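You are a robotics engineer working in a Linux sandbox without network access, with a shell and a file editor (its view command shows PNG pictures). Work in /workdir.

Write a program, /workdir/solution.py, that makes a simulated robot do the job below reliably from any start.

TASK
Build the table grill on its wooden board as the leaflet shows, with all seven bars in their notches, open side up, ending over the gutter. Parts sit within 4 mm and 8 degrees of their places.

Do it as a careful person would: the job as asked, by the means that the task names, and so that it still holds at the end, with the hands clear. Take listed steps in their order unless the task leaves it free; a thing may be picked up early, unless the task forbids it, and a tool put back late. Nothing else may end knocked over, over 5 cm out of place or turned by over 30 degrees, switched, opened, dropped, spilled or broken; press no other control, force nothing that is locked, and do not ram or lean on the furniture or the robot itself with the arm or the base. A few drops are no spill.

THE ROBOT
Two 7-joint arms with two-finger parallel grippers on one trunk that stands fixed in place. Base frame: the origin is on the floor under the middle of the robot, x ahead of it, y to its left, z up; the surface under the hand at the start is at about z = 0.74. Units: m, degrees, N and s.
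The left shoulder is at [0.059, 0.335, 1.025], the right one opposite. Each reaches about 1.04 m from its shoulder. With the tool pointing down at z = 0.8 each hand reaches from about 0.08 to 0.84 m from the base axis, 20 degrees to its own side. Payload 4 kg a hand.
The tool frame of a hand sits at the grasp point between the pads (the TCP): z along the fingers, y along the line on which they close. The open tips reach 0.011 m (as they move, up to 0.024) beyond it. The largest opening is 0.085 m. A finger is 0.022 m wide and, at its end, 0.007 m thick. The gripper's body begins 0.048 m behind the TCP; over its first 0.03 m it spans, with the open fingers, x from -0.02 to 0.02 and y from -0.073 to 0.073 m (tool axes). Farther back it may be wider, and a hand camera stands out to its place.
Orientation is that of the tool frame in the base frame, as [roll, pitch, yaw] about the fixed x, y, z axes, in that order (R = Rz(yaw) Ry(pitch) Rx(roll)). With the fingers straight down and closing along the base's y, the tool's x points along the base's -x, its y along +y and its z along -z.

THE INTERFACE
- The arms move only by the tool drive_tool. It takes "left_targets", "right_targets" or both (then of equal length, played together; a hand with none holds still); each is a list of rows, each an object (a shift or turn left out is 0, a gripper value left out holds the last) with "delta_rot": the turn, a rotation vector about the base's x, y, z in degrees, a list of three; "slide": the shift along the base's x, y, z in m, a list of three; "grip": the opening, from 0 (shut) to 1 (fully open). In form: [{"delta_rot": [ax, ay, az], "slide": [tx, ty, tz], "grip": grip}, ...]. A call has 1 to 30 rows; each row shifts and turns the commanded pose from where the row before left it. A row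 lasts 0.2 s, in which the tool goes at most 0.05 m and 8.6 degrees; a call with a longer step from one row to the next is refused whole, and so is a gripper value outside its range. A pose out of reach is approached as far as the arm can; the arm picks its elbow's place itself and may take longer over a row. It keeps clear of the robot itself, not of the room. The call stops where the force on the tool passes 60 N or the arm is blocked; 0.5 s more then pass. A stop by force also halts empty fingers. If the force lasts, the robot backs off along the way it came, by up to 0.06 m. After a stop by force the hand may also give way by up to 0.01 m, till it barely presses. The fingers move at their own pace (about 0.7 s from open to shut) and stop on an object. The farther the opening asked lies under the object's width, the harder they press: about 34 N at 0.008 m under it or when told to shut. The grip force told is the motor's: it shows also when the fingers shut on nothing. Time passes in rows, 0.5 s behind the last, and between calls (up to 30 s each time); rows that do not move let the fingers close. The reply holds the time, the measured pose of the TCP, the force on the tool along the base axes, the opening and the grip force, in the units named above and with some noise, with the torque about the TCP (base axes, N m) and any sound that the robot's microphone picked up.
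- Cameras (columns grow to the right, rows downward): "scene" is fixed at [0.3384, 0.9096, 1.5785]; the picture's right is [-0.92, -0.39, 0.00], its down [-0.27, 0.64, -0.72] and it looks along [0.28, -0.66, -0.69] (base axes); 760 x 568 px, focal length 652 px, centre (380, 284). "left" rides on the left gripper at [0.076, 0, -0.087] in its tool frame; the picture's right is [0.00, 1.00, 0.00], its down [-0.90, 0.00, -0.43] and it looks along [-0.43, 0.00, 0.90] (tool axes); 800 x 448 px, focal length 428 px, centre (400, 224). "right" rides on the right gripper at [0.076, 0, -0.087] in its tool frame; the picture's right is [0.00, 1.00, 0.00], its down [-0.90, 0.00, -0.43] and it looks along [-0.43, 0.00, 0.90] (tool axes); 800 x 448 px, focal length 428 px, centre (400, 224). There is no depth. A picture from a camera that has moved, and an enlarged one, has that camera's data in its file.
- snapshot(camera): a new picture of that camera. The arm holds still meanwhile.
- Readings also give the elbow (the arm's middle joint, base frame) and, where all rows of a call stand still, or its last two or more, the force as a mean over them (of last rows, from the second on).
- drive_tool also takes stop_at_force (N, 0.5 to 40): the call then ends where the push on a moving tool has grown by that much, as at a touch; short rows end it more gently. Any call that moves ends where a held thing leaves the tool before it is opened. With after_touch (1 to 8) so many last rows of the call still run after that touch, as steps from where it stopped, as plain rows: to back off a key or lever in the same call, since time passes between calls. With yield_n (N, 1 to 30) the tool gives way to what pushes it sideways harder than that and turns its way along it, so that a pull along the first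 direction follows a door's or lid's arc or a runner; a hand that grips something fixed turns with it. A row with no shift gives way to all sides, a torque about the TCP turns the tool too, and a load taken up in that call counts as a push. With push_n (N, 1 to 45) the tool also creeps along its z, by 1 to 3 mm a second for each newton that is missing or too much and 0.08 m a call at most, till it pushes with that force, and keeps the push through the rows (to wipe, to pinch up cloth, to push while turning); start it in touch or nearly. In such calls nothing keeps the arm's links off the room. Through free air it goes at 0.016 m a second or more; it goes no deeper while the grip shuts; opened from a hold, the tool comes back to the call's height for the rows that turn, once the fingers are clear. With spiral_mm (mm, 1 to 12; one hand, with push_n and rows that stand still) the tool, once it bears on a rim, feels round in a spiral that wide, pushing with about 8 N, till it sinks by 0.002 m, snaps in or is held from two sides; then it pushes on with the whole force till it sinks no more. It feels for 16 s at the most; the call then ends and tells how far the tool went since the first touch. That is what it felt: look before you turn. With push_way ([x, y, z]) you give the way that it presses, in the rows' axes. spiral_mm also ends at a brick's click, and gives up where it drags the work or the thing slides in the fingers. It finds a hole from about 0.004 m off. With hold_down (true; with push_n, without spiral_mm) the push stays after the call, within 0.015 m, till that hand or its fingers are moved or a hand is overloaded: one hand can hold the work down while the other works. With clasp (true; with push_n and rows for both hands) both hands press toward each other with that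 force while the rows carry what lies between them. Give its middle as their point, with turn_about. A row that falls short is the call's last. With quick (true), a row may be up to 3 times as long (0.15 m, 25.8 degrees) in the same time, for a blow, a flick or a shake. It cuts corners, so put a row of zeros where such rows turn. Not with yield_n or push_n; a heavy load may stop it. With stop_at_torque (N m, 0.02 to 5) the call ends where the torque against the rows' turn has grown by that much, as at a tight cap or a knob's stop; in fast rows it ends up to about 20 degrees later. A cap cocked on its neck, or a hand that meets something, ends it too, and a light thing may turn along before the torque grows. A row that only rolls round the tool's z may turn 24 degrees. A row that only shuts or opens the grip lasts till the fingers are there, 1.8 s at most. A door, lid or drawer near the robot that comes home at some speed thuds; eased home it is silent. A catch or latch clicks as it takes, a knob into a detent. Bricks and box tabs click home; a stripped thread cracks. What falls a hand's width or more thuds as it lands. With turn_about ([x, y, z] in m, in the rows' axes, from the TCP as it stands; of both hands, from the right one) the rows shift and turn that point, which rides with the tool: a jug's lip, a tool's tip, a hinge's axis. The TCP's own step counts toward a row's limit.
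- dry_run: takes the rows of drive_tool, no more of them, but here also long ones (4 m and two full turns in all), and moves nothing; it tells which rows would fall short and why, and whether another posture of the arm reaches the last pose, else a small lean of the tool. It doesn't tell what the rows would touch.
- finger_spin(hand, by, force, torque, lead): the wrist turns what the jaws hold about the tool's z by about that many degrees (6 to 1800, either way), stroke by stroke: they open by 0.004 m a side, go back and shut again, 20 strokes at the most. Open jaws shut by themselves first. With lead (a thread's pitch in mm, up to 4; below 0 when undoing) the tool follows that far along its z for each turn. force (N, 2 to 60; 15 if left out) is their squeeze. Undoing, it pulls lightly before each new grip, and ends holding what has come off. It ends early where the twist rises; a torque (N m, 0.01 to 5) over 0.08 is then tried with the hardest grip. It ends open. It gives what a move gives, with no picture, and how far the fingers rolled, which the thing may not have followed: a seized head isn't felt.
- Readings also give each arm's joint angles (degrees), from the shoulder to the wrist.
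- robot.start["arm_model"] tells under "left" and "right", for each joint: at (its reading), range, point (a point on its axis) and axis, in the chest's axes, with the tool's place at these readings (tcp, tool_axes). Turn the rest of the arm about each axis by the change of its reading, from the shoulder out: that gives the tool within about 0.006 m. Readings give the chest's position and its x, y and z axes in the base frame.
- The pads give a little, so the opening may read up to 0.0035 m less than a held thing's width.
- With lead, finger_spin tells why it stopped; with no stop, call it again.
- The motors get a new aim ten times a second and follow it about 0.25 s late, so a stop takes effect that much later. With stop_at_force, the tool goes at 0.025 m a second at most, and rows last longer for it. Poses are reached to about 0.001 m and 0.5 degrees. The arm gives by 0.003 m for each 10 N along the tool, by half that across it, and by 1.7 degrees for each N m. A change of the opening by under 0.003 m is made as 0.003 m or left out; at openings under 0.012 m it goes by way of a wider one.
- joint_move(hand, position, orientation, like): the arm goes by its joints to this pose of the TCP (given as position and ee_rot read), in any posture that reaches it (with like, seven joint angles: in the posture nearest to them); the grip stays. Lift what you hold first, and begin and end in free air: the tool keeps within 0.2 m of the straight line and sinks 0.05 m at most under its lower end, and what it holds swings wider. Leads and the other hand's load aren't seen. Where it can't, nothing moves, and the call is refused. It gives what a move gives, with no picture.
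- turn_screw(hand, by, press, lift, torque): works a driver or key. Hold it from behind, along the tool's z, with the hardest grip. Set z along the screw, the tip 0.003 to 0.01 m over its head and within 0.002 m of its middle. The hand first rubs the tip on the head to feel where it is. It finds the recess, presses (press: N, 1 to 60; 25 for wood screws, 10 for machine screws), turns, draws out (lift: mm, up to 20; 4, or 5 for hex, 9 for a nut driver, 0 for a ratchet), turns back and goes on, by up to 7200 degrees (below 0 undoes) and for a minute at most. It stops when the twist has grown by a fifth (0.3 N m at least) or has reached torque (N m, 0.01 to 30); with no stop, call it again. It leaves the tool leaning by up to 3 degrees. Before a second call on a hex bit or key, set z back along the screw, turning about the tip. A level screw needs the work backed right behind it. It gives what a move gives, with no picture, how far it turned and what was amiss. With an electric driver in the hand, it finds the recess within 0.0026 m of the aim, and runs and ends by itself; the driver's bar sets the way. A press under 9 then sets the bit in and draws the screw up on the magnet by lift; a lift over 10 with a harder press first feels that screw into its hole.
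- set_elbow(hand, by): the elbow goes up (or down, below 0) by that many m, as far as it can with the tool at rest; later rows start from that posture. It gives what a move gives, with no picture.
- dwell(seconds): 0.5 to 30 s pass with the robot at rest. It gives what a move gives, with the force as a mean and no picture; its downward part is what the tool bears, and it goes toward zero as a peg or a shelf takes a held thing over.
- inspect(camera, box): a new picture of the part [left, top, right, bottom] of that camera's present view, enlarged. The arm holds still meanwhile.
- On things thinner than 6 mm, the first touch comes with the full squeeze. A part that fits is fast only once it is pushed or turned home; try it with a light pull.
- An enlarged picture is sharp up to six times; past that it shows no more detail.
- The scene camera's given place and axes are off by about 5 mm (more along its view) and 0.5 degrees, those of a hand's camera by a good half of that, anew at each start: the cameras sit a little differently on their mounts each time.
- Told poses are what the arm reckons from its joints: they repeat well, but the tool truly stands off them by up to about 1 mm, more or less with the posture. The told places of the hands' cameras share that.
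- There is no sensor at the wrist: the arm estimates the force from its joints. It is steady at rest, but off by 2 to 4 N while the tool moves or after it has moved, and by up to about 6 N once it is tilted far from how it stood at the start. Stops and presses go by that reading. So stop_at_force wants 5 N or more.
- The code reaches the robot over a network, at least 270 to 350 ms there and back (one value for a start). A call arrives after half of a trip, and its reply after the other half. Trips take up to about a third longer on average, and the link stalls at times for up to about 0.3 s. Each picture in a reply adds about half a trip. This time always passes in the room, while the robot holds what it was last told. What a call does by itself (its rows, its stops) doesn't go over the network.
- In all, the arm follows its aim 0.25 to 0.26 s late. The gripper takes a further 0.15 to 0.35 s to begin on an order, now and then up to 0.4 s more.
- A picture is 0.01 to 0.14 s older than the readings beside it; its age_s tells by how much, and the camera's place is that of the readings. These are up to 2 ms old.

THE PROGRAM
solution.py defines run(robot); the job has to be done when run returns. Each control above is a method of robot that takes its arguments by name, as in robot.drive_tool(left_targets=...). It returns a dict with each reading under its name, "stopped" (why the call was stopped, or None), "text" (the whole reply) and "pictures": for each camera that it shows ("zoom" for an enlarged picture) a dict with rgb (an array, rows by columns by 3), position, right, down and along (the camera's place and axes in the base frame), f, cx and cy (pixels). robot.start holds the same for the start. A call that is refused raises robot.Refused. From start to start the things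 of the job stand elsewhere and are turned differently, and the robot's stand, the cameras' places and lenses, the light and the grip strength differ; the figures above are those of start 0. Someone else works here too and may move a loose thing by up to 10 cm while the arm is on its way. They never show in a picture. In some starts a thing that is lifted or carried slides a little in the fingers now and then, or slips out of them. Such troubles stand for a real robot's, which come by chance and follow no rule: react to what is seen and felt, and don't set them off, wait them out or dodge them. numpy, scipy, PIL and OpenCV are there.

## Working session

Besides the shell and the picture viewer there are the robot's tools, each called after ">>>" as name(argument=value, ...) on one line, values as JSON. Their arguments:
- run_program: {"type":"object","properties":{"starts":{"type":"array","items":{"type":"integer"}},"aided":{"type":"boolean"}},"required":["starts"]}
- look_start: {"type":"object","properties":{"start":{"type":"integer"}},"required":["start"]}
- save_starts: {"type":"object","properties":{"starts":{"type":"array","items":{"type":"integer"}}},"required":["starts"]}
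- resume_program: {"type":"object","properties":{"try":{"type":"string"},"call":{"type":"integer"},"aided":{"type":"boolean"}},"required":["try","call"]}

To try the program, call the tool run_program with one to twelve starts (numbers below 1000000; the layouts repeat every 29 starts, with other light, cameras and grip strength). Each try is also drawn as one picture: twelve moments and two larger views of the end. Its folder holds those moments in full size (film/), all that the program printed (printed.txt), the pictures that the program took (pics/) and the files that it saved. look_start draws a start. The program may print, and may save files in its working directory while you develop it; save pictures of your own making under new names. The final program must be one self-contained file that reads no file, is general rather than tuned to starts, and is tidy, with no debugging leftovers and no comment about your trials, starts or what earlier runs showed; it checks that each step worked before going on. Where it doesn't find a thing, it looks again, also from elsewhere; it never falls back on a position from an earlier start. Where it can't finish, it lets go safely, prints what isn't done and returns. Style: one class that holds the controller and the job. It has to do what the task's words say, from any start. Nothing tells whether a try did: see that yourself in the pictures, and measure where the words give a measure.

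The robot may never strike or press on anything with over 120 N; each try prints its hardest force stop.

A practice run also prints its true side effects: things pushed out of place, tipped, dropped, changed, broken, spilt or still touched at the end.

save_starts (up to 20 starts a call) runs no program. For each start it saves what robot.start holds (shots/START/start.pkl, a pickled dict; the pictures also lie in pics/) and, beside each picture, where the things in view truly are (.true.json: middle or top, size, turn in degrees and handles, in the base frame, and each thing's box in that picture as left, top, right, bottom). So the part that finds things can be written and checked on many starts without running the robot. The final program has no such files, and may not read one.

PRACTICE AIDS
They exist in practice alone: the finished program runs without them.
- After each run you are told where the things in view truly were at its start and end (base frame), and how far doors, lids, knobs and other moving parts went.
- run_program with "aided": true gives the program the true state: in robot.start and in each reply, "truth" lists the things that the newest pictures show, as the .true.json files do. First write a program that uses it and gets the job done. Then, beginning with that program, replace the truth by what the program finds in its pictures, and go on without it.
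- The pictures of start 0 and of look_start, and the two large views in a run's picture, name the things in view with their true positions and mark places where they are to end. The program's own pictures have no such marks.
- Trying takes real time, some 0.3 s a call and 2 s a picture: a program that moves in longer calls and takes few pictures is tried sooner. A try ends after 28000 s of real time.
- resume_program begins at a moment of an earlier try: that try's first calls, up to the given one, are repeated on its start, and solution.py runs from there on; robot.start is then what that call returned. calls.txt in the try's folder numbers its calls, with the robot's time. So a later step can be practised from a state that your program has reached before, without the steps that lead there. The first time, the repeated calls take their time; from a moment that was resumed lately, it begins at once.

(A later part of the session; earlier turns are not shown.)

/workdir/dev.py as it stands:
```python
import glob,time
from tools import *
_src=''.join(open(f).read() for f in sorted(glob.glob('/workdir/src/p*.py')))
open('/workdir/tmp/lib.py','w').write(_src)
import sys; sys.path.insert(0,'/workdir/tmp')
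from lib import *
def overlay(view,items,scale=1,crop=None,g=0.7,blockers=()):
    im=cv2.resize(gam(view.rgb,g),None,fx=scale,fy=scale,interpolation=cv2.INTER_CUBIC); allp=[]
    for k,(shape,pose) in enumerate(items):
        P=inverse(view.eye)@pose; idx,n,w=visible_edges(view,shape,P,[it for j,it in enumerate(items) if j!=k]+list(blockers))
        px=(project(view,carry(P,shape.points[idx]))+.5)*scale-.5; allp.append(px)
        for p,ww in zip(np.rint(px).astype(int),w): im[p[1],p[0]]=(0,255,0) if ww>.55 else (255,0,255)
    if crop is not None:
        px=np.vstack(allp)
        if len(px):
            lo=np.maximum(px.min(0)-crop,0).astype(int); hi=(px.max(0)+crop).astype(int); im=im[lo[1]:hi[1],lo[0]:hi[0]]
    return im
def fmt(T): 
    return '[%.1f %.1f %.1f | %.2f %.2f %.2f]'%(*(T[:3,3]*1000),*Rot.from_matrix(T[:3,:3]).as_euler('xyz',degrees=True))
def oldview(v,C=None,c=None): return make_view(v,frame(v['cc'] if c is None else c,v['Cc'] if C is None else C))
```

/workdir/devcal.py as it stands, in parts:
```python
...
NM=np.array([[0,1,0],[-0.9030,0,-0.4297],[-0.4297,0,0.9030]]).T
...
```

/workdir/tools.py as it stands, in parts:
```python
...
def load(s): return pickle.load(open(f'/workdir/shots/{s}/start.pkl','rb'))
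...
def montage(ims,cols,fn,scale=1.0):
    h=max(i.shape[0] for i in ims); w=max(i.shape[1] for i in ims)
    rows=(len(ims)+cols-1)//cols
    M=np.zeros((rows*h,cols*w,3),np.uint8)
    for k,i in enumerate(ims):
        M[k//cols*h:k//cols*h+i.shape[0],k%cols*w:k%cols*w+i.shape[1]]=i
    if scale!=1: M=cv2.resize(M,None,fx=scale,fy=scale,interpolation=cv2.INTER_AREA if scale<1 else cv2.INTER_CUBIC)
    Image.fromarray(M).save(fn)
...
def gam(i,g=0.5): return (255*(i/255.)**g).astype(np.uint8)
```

View /workdir/start0/pics/000_scene.png

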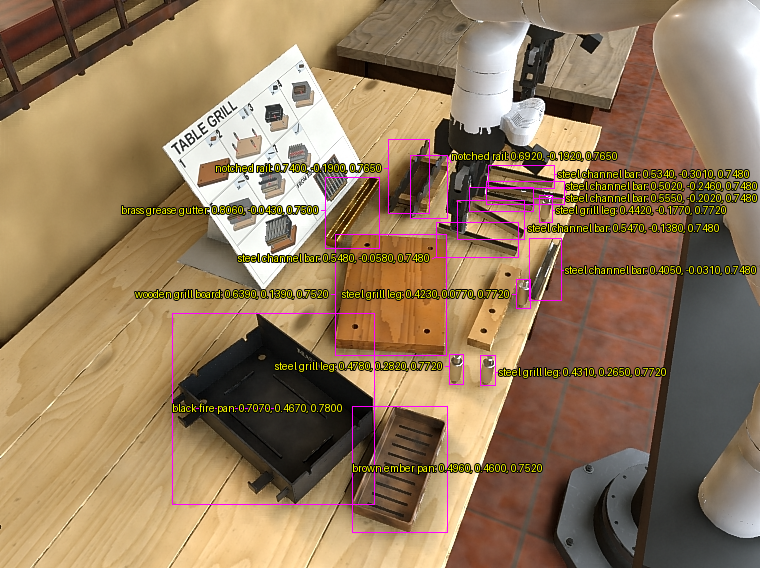

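View /workdir/runs/005_start13/pics/029_zoom.png

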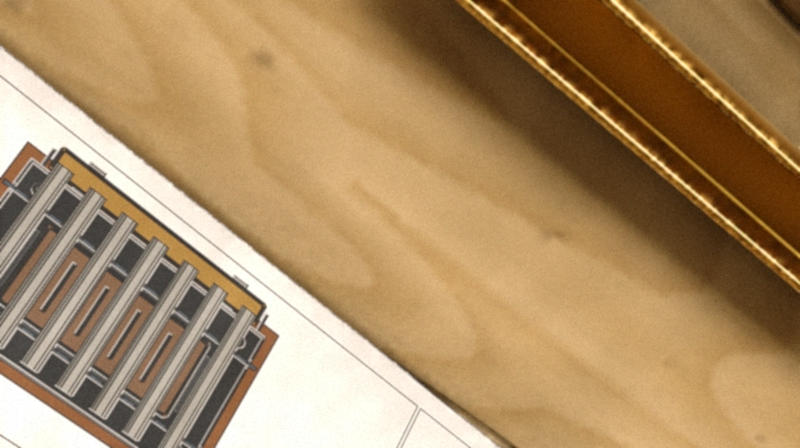

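```bash
cd /workdir && ls runs/003_start0/pics runs/005_start13/pics runs/004_start0/pics t tmp; cat shots/0/pics/000_scene.true.json | head -c 3500
```

```text
runs/003_start0/pics:
000_left.json
000_left.png
000_right.json
000_right.png
000_scene.json
000_scene.png
002_left.json
002_left.png
003_zoom.json
003_zoom.png
004_zoom.json
004_zoom.png
005_zoom.json
005_zoom.png
006_zoom.json
006_zoom.png
007_zoom.json
007_zoom.png
008_zoom.json
008_zoom.png
013_left.json
013_left.png
015_left.json
015_left.png
018_left.json
018_left.png
020_left.json
020_left.png
023_left.json
023_left.png
025_left.json
025_left.png
029_right.json
029_right.png
031_right.json
031_right.png
034_right.json
034_right.png
036_right.json
036_right.png

runs/004_start0/pics:
000_left.json
000_left.png
000_right.json
000_right.png
000_scene.json
000_scene.png
006_left.json
006_left.png
008_left.json
008_left.png
011_left.json
011_left.png
013_left.json
013_left.png
017_left.json
017_left.png
020_left.json
020_left.png
022_left.json
022_left.png
023_zoom.json
023_zoom.png
024_zoom.json
024_zoom.png
026_zoom.json
026_zoom.png
027_zoom.json
027_zoom.png
031_left.json
031_left.png
032_zoom.json
032_zoom.png
033_zoom.json
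033_zoom.png
034_zoom.json
034_zoom.png
035_zoom.json
035_zoom.png
038_left.json
038_left.png
039_zoom.json
039_zoom.png
040_zoom.json
040_zoom.png
041_zoom.json
041_zoom.png
042_zoom.json
042_zoom.png
045_left.json
045_left.png
046_zoom.json
046_zoom.png
047_zoom.json
047_zoom.png
048_zoom.json
048_zoom.png
049_zoom.json
049_zoom.png
053_left.json
053_left.png
054_zoom.json
054_zoom.png
055_zoom.json
055_zoom.png
058_left.json
058_left.png
059_zoom.json
059_zoom.png
060_zoom.json
060_zoom.png
064_left.json
064_left.png
065_zoom.json
065_zoom.png
067_left.json
067_left.png
068_zoom.json
068_zoom.png
074_right.json
074_right.png
076_right.json
076_right.png
079_right.json
079_right.png
081_right.json
081_right.png
084_right.json
084_right.png
086_right.json
086_right.png
087_zoom.json
087_zoom.png
088_zoom.json
088_zoom.png
089_zoom.json
089_zoom.png
092_right.json
092_right.png
093_zoom.json
093_zoom.png
094_zoom.json
094_zoom.png
095_zoom.json
095_zoom.png
099_right.json
099_right.png
100_zoom.json
100_zoom.png
101_zoom.json
101_zoom.png
105_right.json
105_right.png
106_zoom.json
106_zoom.png
107_zoom.json
107_zoom.png
110_right.json
110_right.png
111_zoom.json
111_zoom.png
114_right.json
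114_right.png
115_zoom.json
115_zoom.png
116_zoom.json
116_zoom.png

runs/005_start13/pics:
000_left.json
000_left.png
000_right.json
000_right.png
000_scene.json
000_scene.png
006_left.json
006_left.png
007_zoom.json
007_zoom.png
008_zoom.json
008_zoom.png
010_left.json
010_left.png
011_zoom.json
011_zoom.png
013_zoom.json
013_zoom.png
015_left.json
015_left.png
017_zoom.json
017_zoom.png
018_zoom.json
018_zoom.png
021_left.json
021_left.png
023_left.json
023_left.png
026_left.json
026_left.png
028_left.json
028_left.png
029_zoom.json
029_zoom.png
064_right.json
064_right.png
067_right.json
067_right.png
069_right.json
069_right.png
076_right.json
076_right.png
077_zoom.json
077_zoom.png
081_right.json
081_right.png
082_zoom.json
082_zoom.png
084_right.json
084_right.png
085_zoom.json
085_zoom.png
088_right.json
088_right.png
089_zoom.json
089_zoom.png
091_right.json
091_right.png
092_zoom.json
092_zoom.png
096_left.json
096_left.png
099_left.json
099_left.png
101_left.json
101_left.png
103_left.json
103_left.png
105_left.json
105_left.png
108_left.json
108_left.png

t:

tmp:
cal.pkl
geo0.pkl
geo13.pkl
lib.py
m1.png
m2.png
pose_bar.pkl
pose_board.pkl
pose_ember.pkl
pose_gutter.pkl
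pose_leg.pkl
pose_pan.pkl
pose_rail.pkl
t1.py
t2.py
t3.py
{"time_s": 0.0, "things": [{"name": "wooden grill board", "centre": [0.639, 0.139, 0.752], "size": [0.27, 0.18, 0.024], "yaw": 109.0, "tilt": 0, "foot_top_z": [0.74, 0.764], "box": [335, 234, 446, 355]}, {"name": "steel grill leg", "centre": [0.431, 0.265, 0.772], "size": [0.019, 0.019, 0.064], "yaw": 55.0, "tilt": 0, "foot_top_z": [0.74, 0.804], "box": [480, 355, 495, 385]}, {"name": "steel grill leg", "centre": [0.478, 0.282, 0.772], "size": [0.019, 0.019, 0.064], "yaw": 113.0, "tilt": 0, "foot_top_z": [0.74, 0.804], "box": [449, 354, 463, 384]}, {"name": "steel grill leg", "centre": [0.442, -0.177, 0.772], "size": [0.019, 0.019, 0.064], "yaw": 3.0, "tilt": 0, "foot_top_z": [0.74, 0.804], "box": [539, 195, 552, 222]}, {"name": "steel grill leg", "centre": [0.423, 0.077, 0.772], "size": [0.019, 0.019, 0.064], "yaw": 170.0, "tilt": 0, "foot_top_z": [0.74, 0.804], "box": [516, 279, 530, 308]}, {"name": "black fire pan", "centre": [0.707, 0.467, 0.78], "size": [0.25, 0.192, 0.08], "yaw": 162.0, "tilt": 0, "foot_top_z": [0.74, 0.82], "box": [172, 313, 374, 504]}, {"name": "brown ember pan", "centre": [0.496, 0.46, 0.752], "size": [0.17, 0.084, 0.024], "yaw": -87.0, "tilt": 0, "foot_top_z": [0.74, 0.764], "box": [352, 406, 447, 532]}, {"name": "brass grease gutter", "centre": [0.806, -0.043, 0.75], "size": [0.222, 0.026, 0.02], "yaw": -88.0, "tilt": 0, "foot_top_z": [0.74, 0.76], "box": [325, 177, 379, 248]}, {"name": "notched rail", "centre": [0.692, -0.192, 0.765], "size": [0.264, 0.004, 0.035], "yaw": -87.0, "tilt": 0, "foot_top_z": [0.748, 0.783], "box": [410, 155, 447, 218]}, {"name": "notched rail", "centre": [0.74, -0.19, 0.765], "size": [0.264, 0.004, 0.035], "yaw": -87.0, "tilt": 0, "foot_top_z": [0.748, 0.783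], "box": [388, 139, 429, 213]}, {"name": "steel channel bar", "centre": [0.547, -0.138, 0.748], "size": [0.016, 0.164, 0.016], "yaw": 69.0, "tilt": 0, "foot_top_z": [0.74, 0.756], "box": [457, 200, 524, 239]}, {"name": "steel channel bar", "centre": [0.405, -0.031, 0.748], "size": [0.016, 0.164, 0.016], "yaw": 179.0, "tilt": 0, "foot_top_z": [0.74, 0.756], "box": [529, 238, 561, 300]}, {"name": "steel channel bar", "centre": [0.548, -0.058, 0.748], "size": [0.016, 0.164, 0.016], "yaw": -93.0, "tilt": 0, "foot_top_z": [0.74, 0.756], "box": [436, 222, 518, 257]}, {"name": "steel channel bar", "centre": [0.555, -0.202, 0.748], "size": [0.016, 0.164, 0.016], "yaw": -89.0, "tilt": 0, "foot_top_z": [0.74, 0.756], "box": [469, 187, 533, 211]}, {"name": "steel channel bar", "centre": [0.502, -0.246, 0.748], "size": [0.016, 0.164, 0.016], "yaw": -83.0, "tilt": 0, "foot_top_z": [0.74, 0.756], "box": [486, 181, 564, 204]}, {"name": "steel channel bar", "centre": [0.534, -0.301, 0.748], "size": [0.016, 0.164, 0.016], "yaw": -89.0, "tilt": 0, "foot_top_z": [0.74, 0.756], "box": [488, 165, 554, 188]}]}
```

```bash
cd /workdir && cat > tmp/t1.py <<'E'
from tools import *
ims=[np.array(Image.open(f'runs/003_start0/pics/00{k}_zoom.png').convert('RGB')) for k in range(3,9)]
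montage(ims,2,'tmp/m1.png',1.0)
E
./py tmp/t1.py
```

```text
(no output)
```

View /workdir/tmp/m1.png

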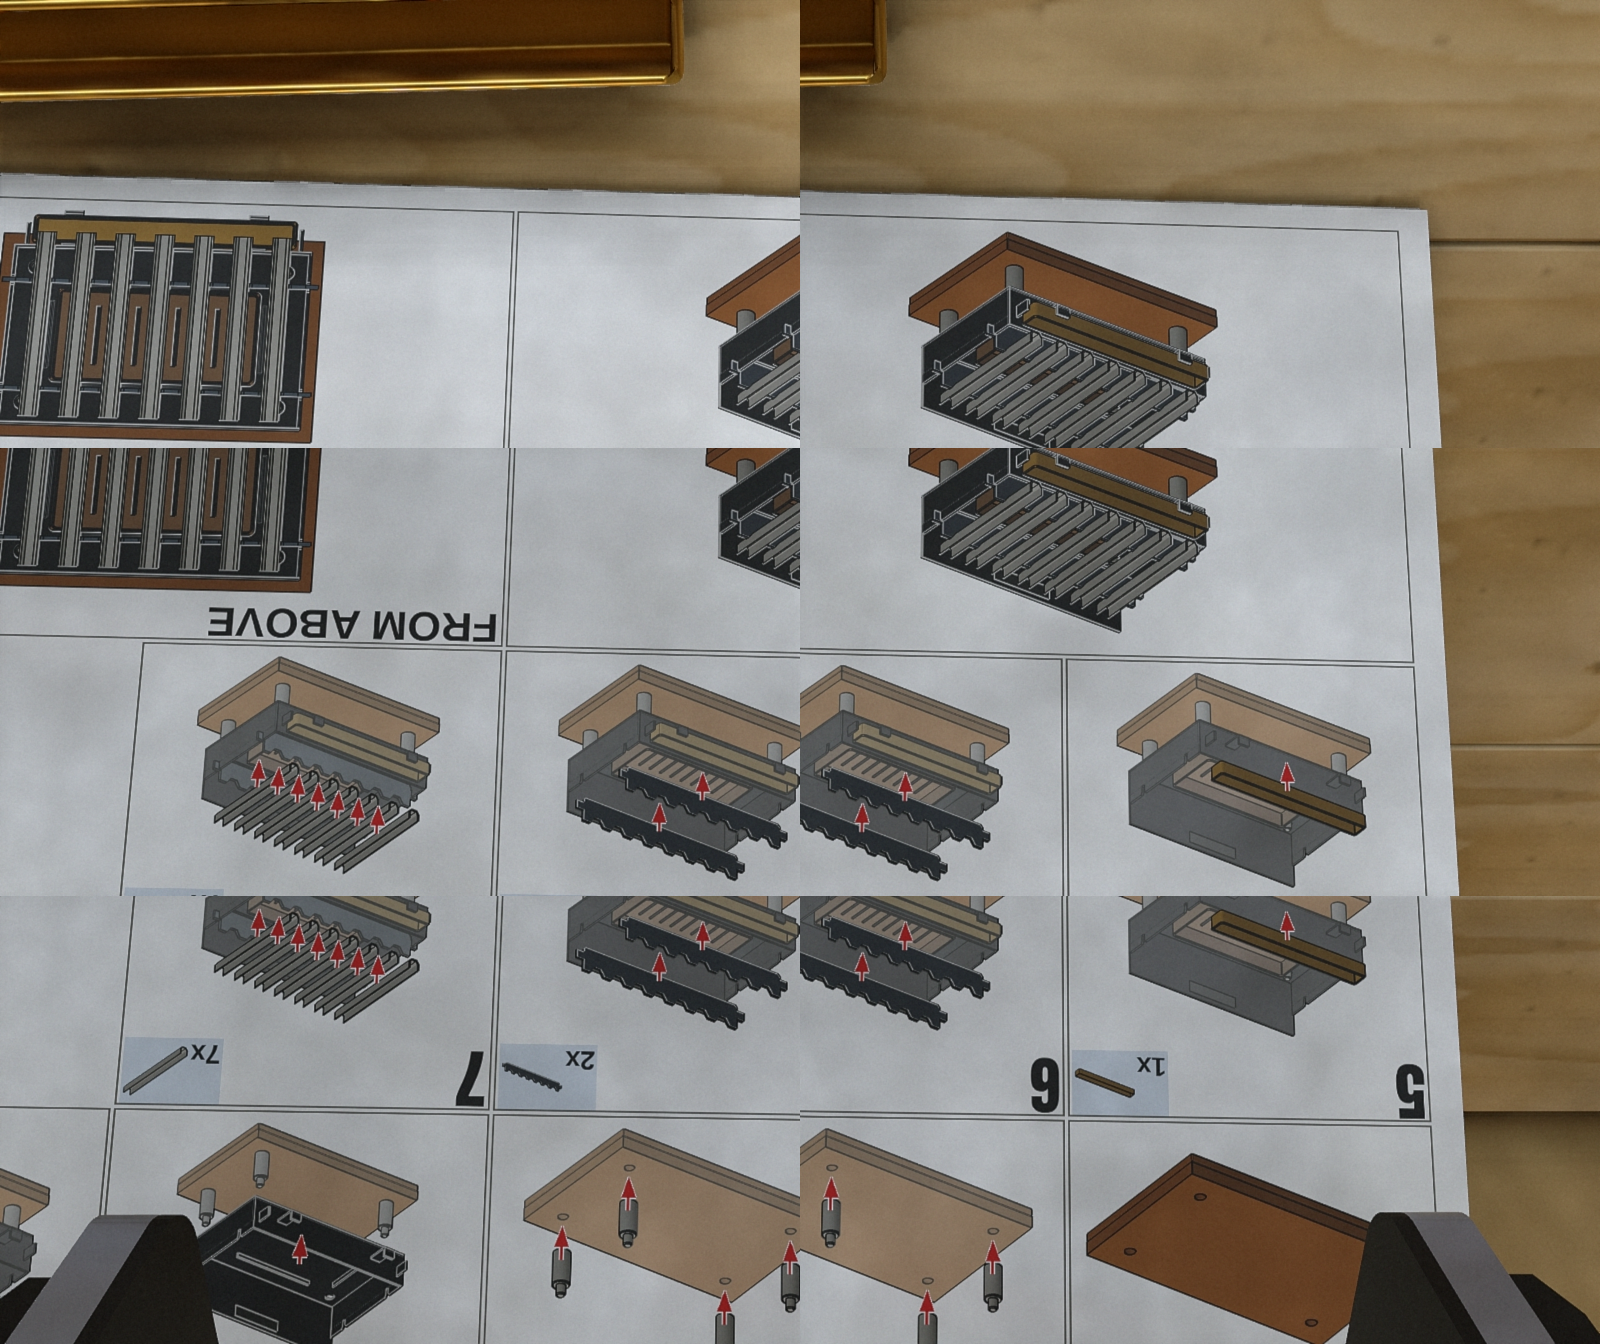

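```bash
cd /workdir && cat > tmp/t1.py <<'E'
from tools import *
a=np.array(Image.open('runs/003_start0/pics/003_zoom.png').convert('RGB'))[190:448,0:350]
b=np.array(Image.open('runs/005_start13/pics/029_zoom.png').convert('RGB'))[130:448,0:320]
montage([cv2.resize(gam(a,.6),None,fx=3.5,fy=3.5,interpolation=cv2.INTER_CUBIC)],1,'tmp/m1.png')
E
./py tmp/t1.py
```

```text
(no output)
```

View /workdir/tmp/m1.png

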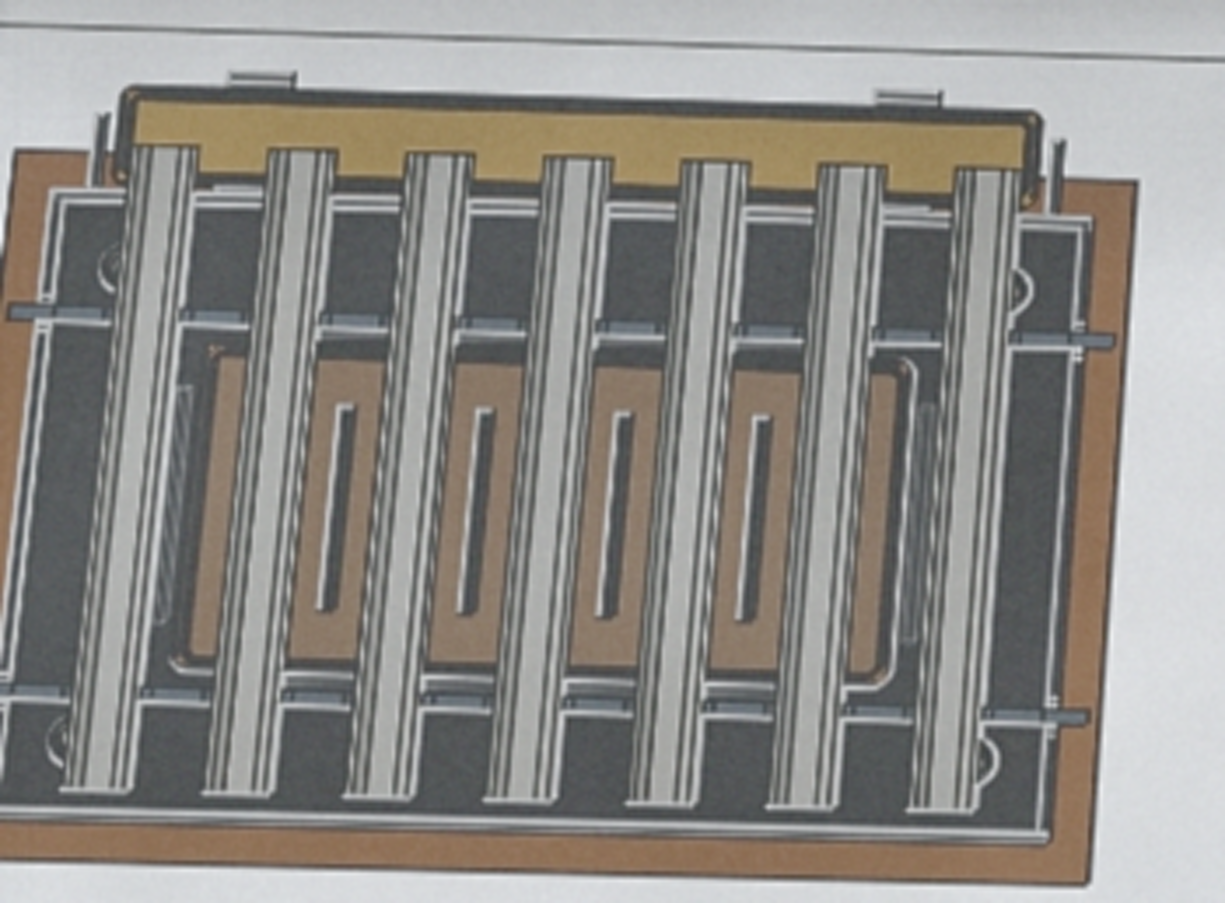

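```bash
cd /workdir
cat > tmp/t1.py <<'E'
from tools import *
V,c=pickle.load(open('tmp/geo13.pkl','rb'))
print(c)
for k,v in enumerate(V): print(k,v['tag'],v['h'],v['zoom'],v['w'],v['p'],round(v['f'],1))
ims=[gam(V[k]['rgb'],.5) for k in (28,29,30,31,32,33)]
montage(ims,2,'tmp/m1.png',1.0)
for s in range(15):
    S=load(s)
    for h in('left','right'):
        P=S['pictures'][h]; R=Rot.from_euler('xyz',S[h+'_ee_rot'],degrees=True).as_matrix()
        print(s,h,np.round(R.T@(np.array(P['position'])-S[h+'_position'])*1000,1),np.round(R.T@P['along'],3),round(P['f'],1),P['cx'],P['cy'],P['rgb'].shape,end=' | ')
    print(S['chest position'])
E
./py tmp/t1.py
```

```text
Traceback (most recent call last):
  File "/workdir/tmp/t1.py", line 2, in <module>
    V,c=pickle.load(open('tmp/geo13.pkl','rb'))
    ^^^
ValueError: too many values to unpack (expected 2)
```

View /workdir/tmp/m1.png

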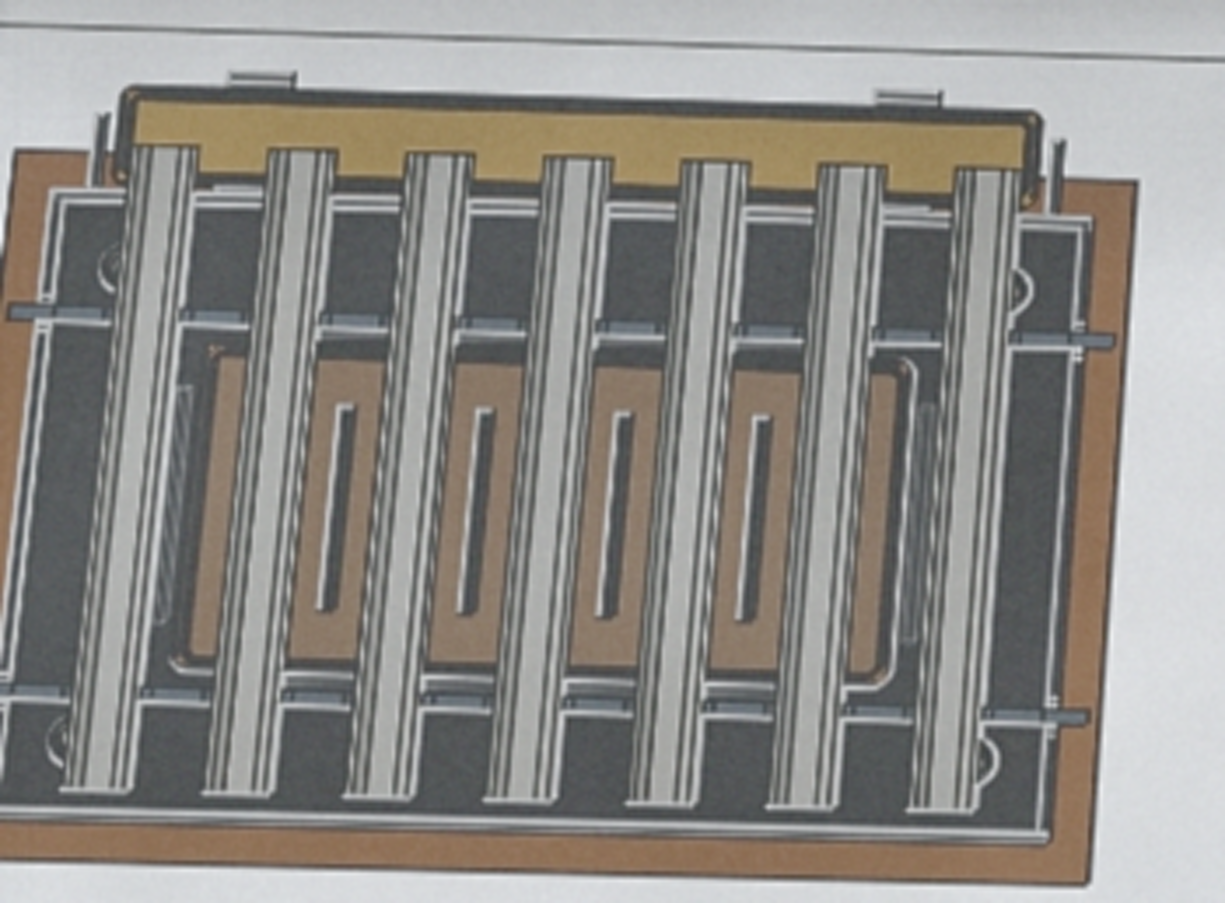

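```bash
cd /workdir && sed -i "s/^V,c=pickle/V=pickle/; /^print(c)/d" tmp/t1.py && ./py tmp/t1.py; ./py -c "
from tools import *
print(pickle.load(open('tmp/cal.pkl','rb')))"
```

```text
0 start right False 0.0851 [ 0.4897 -0.2357  0.9846] 428.0
1 start left False 0.0851 [0.529  0.1242 1.0065] 428.0
2 hook0 left False 0.0851 [0.5503 0.329  0.9572] 428.0
3 hook0_z left True 0.0851 [0.5503 0.329  0.9572] 1278.2
4 hook0_z left True 0.0851 [0.5503 0.329  0.9572] 1282.3
5 hook1 left False 0.0851 [0.6139 0.2761 0.9419] 428.0
6 hook1_z left True 0.0851 [0.6139 0.2761 0.9419] 1282.3
7 hook1_z left True 0.0851 [0.6139 0.2761 0.9419] 1282.3
8 hook2 left False 0.0851 [0.5207 0.3679 0.9007] 428.0
9 hook2_z left True 0.0851 [0.5207 0.3679 0.9007] 1286.8
10 hook2_z left True 0.0851 [0.5207 0.3679 0.9007] 1278.2
11 board0 left False 0.0851 [0.5466 0.0739 0.991 ] 428.0
12 board1 left False 0.0851 [0.4516 0.0683 0.9713] 428.0
13 board2 left False 0.0851 [0.5471 0.0615 0.9912] 428.0
14 leaf left False 0.0851 [ 0.7145 -0.008   0.9876] 428.0
15 rboard0 right False 0.0851 [0.5463 0.0741 0.9911] 428.0
16 rboard1 right False 0.0851 [0.4512 0.0683 0.9725] 428.0
17 rboard2 right False 0.0851 [0.5457 0.0612 0.99  ] 428.0
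18 grip90_85 right False 0.0851 [ 0.5502 -0.1201  0.9903] 428.0
19 gripz right True 0.0851 [ 0.5502 -0.1201  0.9903] 856.0
20 grip180_85 right False 0.0851 [ 0.5502 -0.1201  0.9903] 428.0
21 gripz right True 0.0851 [ 0.5502 -0.1201  0.9903] 856.0
22 grip180_40 right False 0.0851 [ 0.5502 -0.1201  0.9903] 428.0
23 gripz right True 0.0851 [ 0.5502 -0.1201  0.9903] 856.0
24 grip180_20 right False 0.0851 [ 0.5502 -0.1201  0.9903] 428.0
25 gripz right True 0.0851 [ 0.5502 -0.1201  0.9903] 856.0
26 grip270_20 right False 0.0851 [ 0.5502 -0.1201  0.9902] 428.0
27 gripz right True 0.0851 [ 0.5502 -0.1201  0.9902] 856.0
28 self0 left False 0.0 [0.5503 0.1    0.8995] 428.0
29 self4 left False 0.0038 [0.5503 0.1    0.8995] 428.0
30 self20 left False 0.0198 [0.5503 0.1    0.8995] 428.0
31 self40 left False 0.04 [0.5503 0.1    0.8995] 428.0
32 self60 left False 0.0602 [0.5503 0.1    0.8995] 428.0
33 self85 left False 0.0848 [0.5503 0.1    0.8995] 428.0
0 left [ 75.8  -0.5 -85.3] [-0.43  -0.002  0.903] 428.0 400.0 224.0 (448, 800, 3) | 0 right [ 76.5  -0.7 -87. ] [-0.431 -0.001  0.902] 428.0 400.0 224.0 (448, 800, 3) | [0.0001, -0.0, 1.0249]
1 left [ 76.7   0.3 -85.5] [-0.431  0.001  0.903] 428.0 400.0 224.0 (448, 800, 3) | 1 right [ 76.    0.1 -86.8] [-0.431  0.001  0.903] 428.0 400.0 224.0 (448, 800, 3) | [0.0, -0.0, 1.0249]
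2 left [ 75.6   0.5 -84.9] [-0.43  -0.     0.903] 428.0 400.0 224.0 (448, 800, 3) | 2 right [ 76.2  -0.3 -87. ] [-0.431  0.     0.903] 428.0 400.0 224.0 (448, 800, 3) | [-0.0, 0.0001, 1.025]
3 left [ 76.    0.7 -85.4] [-0.431  0.001  0.902] 428.0 400.0 224.0 (448, 800, 3) | 3 right [ 76.1   0.2 -86.7] [-0.431  0.001  0.902] 428.0 400.0 224.0 (448, 800, 3) | [0.0001, -0.0, 1.0247]
4 left [ 76.4   0.5 -85.1] [-0.43   0.001  0.903] 428.0 400.0 224.0 (448, 800, 3) | 4 right [ 75.8   0.6 -87. ] [-0.43   0.     0.903] 428.0 400.0 224.0 (448, 800, 3) | [-0.0, -0.0, 1.0247]
5 left [ 75.9  -0.4 -85. ] [-0.43  -0.002  0.903] 428.0 400.0 224.0 (448, 800, 3) | 5 right [ 76.5  -0.3 -86.9] [-0.429 -0.001  0.903] 428.0 400.0 224.0 (448, 800, 3) | [0.0001, 0.0001, 1.0248]
6 left [ 76.8  -0.4 -84.9] [-0.43   0.     0.903] 428.0 400.0 224.0 (448, 800, 3) | 6 right [ 76.9   0.2 -86.9] [-0.431  0.002  0.902] 428.0 400.0 224.0 (448, 800, 3) | [0.0001, 0.0, 1.0248]
7 left [ 75.9  -0.2 -85.3] [-0.43   0.001  0.903] 428.0 400.0 224.0 (448, 800, 3) | 7 right [ 76.5  -0.3 -86.7] [-0.43   0.001  0.903] 428.0 400.0 224.0 (448, 800, 3) | [0.0001, -0.0001, 1.0247]
8 left [ 76.7   0.9 -85.2] [-0.43  -0.001  0.903] 428.0 400.0 224.0 (448, 800, 3) | 8 right [ 75.7  -0.1 -87. ] [-0.43  -0.     0.903] 428.0 400.0 224.0 (448, 800, 3) | [-0.0, 0.0, 1.0248]
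9 left [ 75.7  -0.5 -85.6] [-0.43   0.     0.903] 428.0 400.0 224.0 (448, 800, 3) | 9 right [ 76.1  -0.5 -87.1] [-0.43   0.001  0.903] 428.0 400.0 224.0 (448, 800, 3) | [-0.0002, -0.0002, 1.0248]
10 left [ 75.5   0.2 -85.3] [-0.429  0.001  0.903] 428.0 400.0 224.0 (448, 800, 3) | 10 right [ 76.   -0.6 -86.7] [-0.43   0.002  0.903] 428.0 400.0 224.0 (448, 800, 3) | [-0.0001, -0.0001, 1.0248]
11 left [ 77.1   0.2 -85.1] [-0.43   0.001  0.903] 428.0 400.0 224.0 (448, 800, 3) | 11 right [ 76.2   0.4 -87. ] [-0.43   0.002  0.903] 428.0 400.0 224.0 (448, 800, 3) | [-0.0002, -0.0002, 1.025]
12 left [ 76.7   0.3 -85.8] [-0.431 -0.     0.902] 428.0 400.0 224.0 (448, 800, 3) | 12 right [ 76.2   0.2 -87. ] [-0.432 -0.001  0.902] 428.0 400.0 224.0 (448, 800, 3) | [-0.0001, -0.0001, 1.0248]
13 left [ 76.   -0.6 -85.3] [-0.431 -0.001  0.902] 428.0 400.0 224.0 (448, 800, 3) | 13 right [ 76.6  -0.4 -87. ] [-0.431 -0.     0.902] 428.0 400.0 224.0 (448, 800, 3) | [0.0001, -0.0002, 1.0248]
14 left [ 75.9   0.  -85.6] [-0.431  0.     0.902] 428.0 400.0 224.0 (448, 800, 3) | 14 right [ 76.2  -0.5 -86.7] [-0.431  0.     0.902] 428.0 400.0 224.0 (448, 800, 3) | [-0.0, -0.0002, 1.025]
{(0, 'left'): (array([[ 0.9999,  0.0129,  0.0037,  0.0027],
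       [-0.0129,  0.9999, -0.0001, -0.0021],
       [-0.0037,  0.0001,  1.    ,  0.0042],
       [ 0.    ,  0.    ,  0.    ,  1.    ]]), [array([[-0.333 , -0.9429,  0.    ,  0.6405],
       [ 0.9429, -0.333 ,  0.    ,  0.1377],
       [ 0.    ,  0.    ,  1.    ,  0.74  ],
       [ 0.    ,  0.    ,  0.    ,  1.    ]]), array([[-0.9539, -0.3001,  0.    ,  0.7025],
       [ 0.3001, -0.9539,  0.    ,  0.451 ],
       [ 0.    ,  0.    ,  1.    ,  0.74  ],
       [ 0.    ,  0.    ,  0.    ,  1.    ]]), array([[ 0.0656,  0.9978,  0.    ,  0.4965],
       [-0.9978,  0.0656,  0.    ,  0.4588],
       [ 0.    ,  0.    ,  1.    ,  0.74  ],
       [ 0.    ,  0.    ,  0.    ,  1.    ]])]), (0, 'right'): (array([[ 1.    ,  0.0033, -0.0045,  0.0007],
       [-0.0033,  1.    , -0.0003, -0.0028],
       [ 0.0045,  0.0004,  1.    ,  0.0042],
       [ 0.    ,  0.    ,  0.    ,  1.    ]]), [array([[-0.3237, -0.9461,  0.    ,  0.6404],
       [ 0.9461, -0.3237,  0.    ,  0.1386],
       [ 0.    ,  0.    ,  1.    ,  0.74  ],
       [ 0.    ,  0.    ,  0.    ,  1.    ]]), array([[ 0.0543,  0.9985,  0.    ,  0.6912],
       [-0.9985,  0.0543,  0.    , -0.1924],
       [ 0.    ,  0.    ,  1.    ,  0.748 ],
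       [ 0.    ,  0.    ,  0.    ,  1.    ]]), array([[ 0.9999, -0.0167,  0.    ,  0.5545],
       [ 0.0167,  0.9999,  0.    , -0.2037],
       [ 0.    ,  0.    ,  1.    ,  0.74  ],
       [ 0.    ,  0.    ,  0.    ,  1.    ]])]), (13, 'left'): (array([[ 1.    ,  0.0074, -0.0018,  0.0001],
       [-0.0074,  1.    ,  0.0029, -0.0013],
       [ 0.0018, -0.0028,  1.    , -0.0094],
       [ 0.    ,  0.    ,  0.    ,  1.    ]]), [array([[-0.0527,  0.9986,  0.    ,  0.5474],
       [-0.9986, -0.0527,  0.    ,  0.0668],
       [ 0.    ,  0.    ,  1.    ,  0.74  ],
       [ 0.    ,  0.    ,  0.    ,  1.    ]]), array([[ 0.1555,  0.9878,  0.    ,  0.6782],
       [-0.9878,  0.1555,  0.    ,  0.3899],
       [ 0.    ,  0.    ,  1.    ,  0.74  ],
       [ 0.    ,  0.    ,  0.    ,  1.    ]])]), (13, 'right'): (array([[ 1.    ,  0.001 , -0.0025,  0.0002],
       [-0.001 ,  1.    ,  0.0084, -0.0038],
       [ 0.0025, -0.0084,  1.    , -0.0011],
       [ 0.    ,  0.    ,  0.    ,  1.    ]]), [array([[-0.0617,  0.9981,  0.    ,  0.5473],
       [-0.9981, -0.0617,  0.    ,  0.0669],
       [ 0.    ,  0.    ,  1.    ,  0.74  ],
       [ 0.    ,  0.    ,  0.    ,  1.    ]])])}
```

View /workdir/tmp/m1.png

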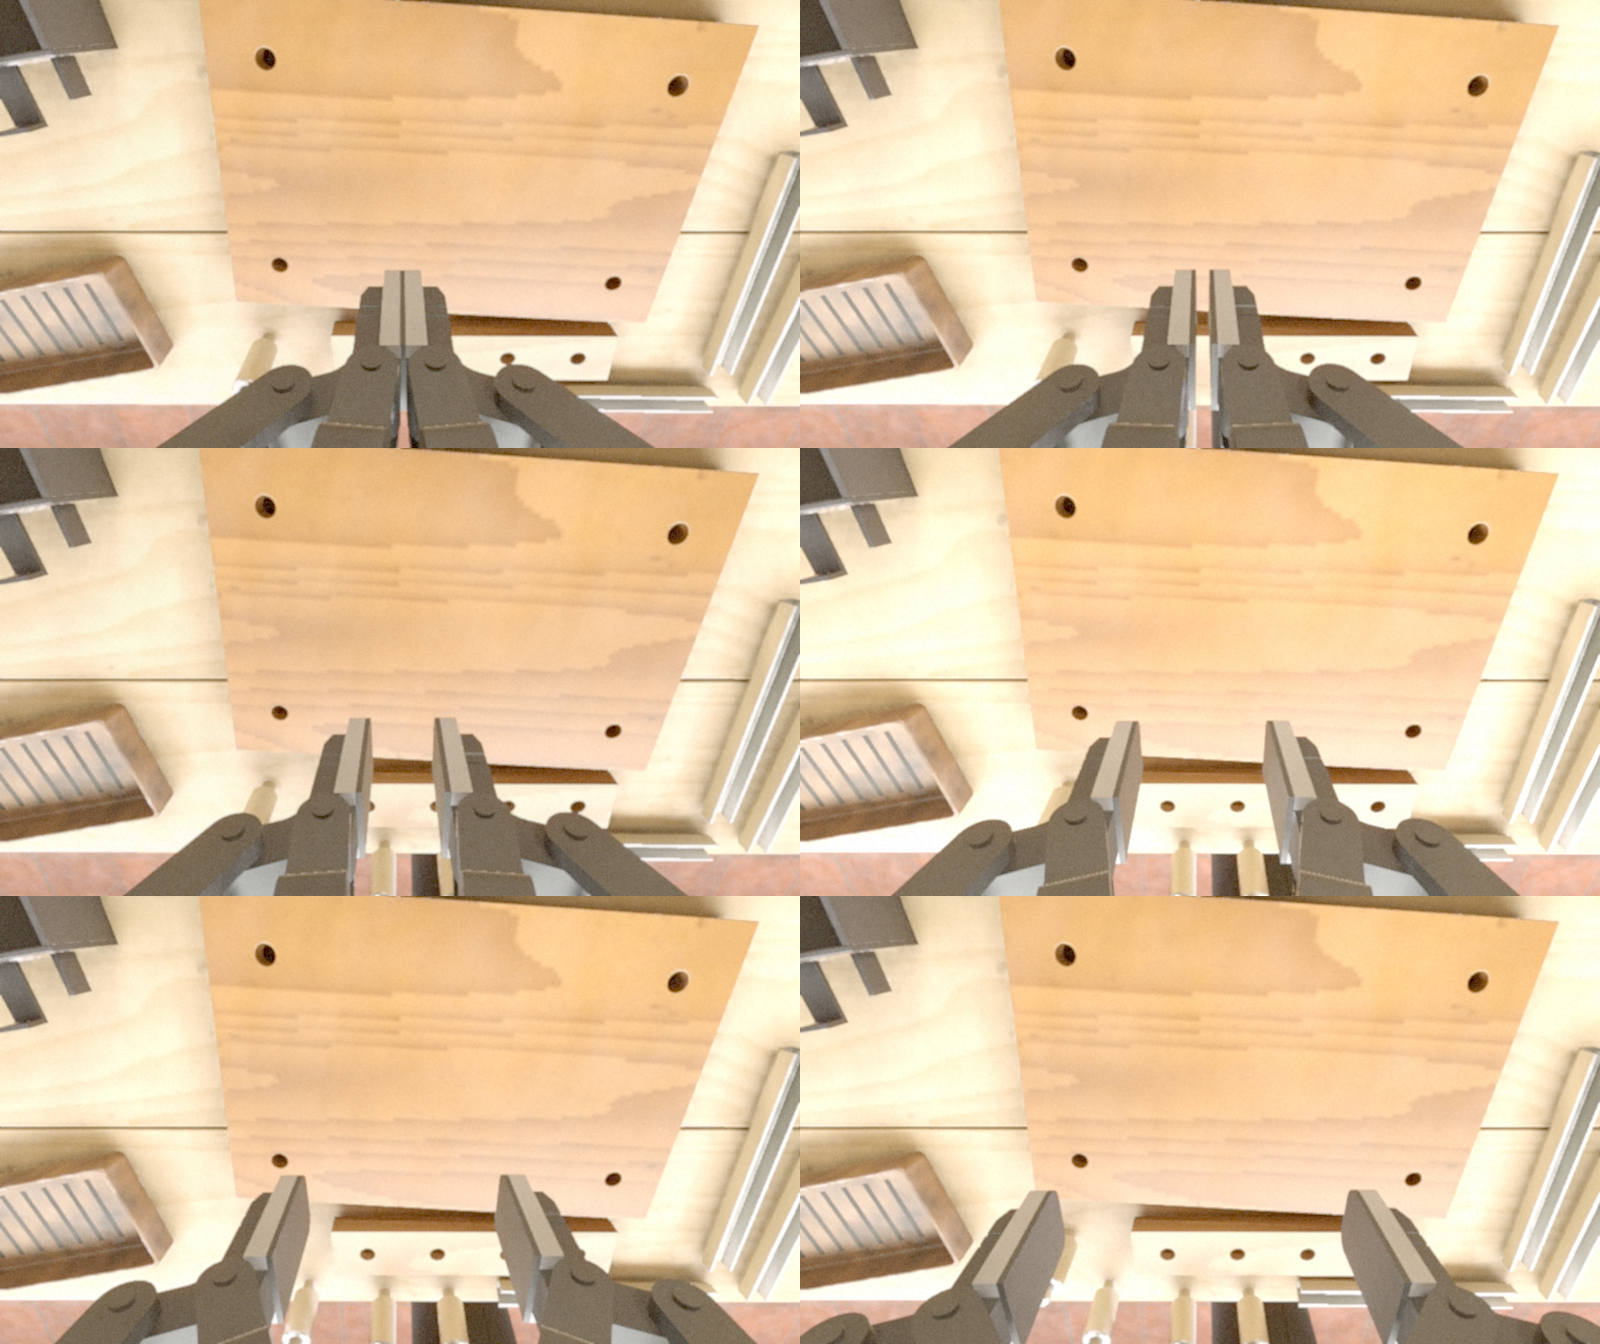

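```bash
cd /workdir && cat > tmp/t1.py <<'E'
from dev import *
from devcal import NM
V=pickle.load(open('tmp/geo13.pkl','rb'))
def tip(w): return 11+np.sqrt(57.5**2-(w/2-5.7)**2)-44
ims=[]
for k in (33,31):
    v=V[k]; im=cv2.resize(gam(v['rgb'],.45)[255:448,130:400],None,fx=5,fy=5,interpolation=cv2.INTER_CUBIC); ims.append(im)
montage(ims,1,'tmp/m1.png')
E
./py tmp/t1.py
```

```text
(no output)
```

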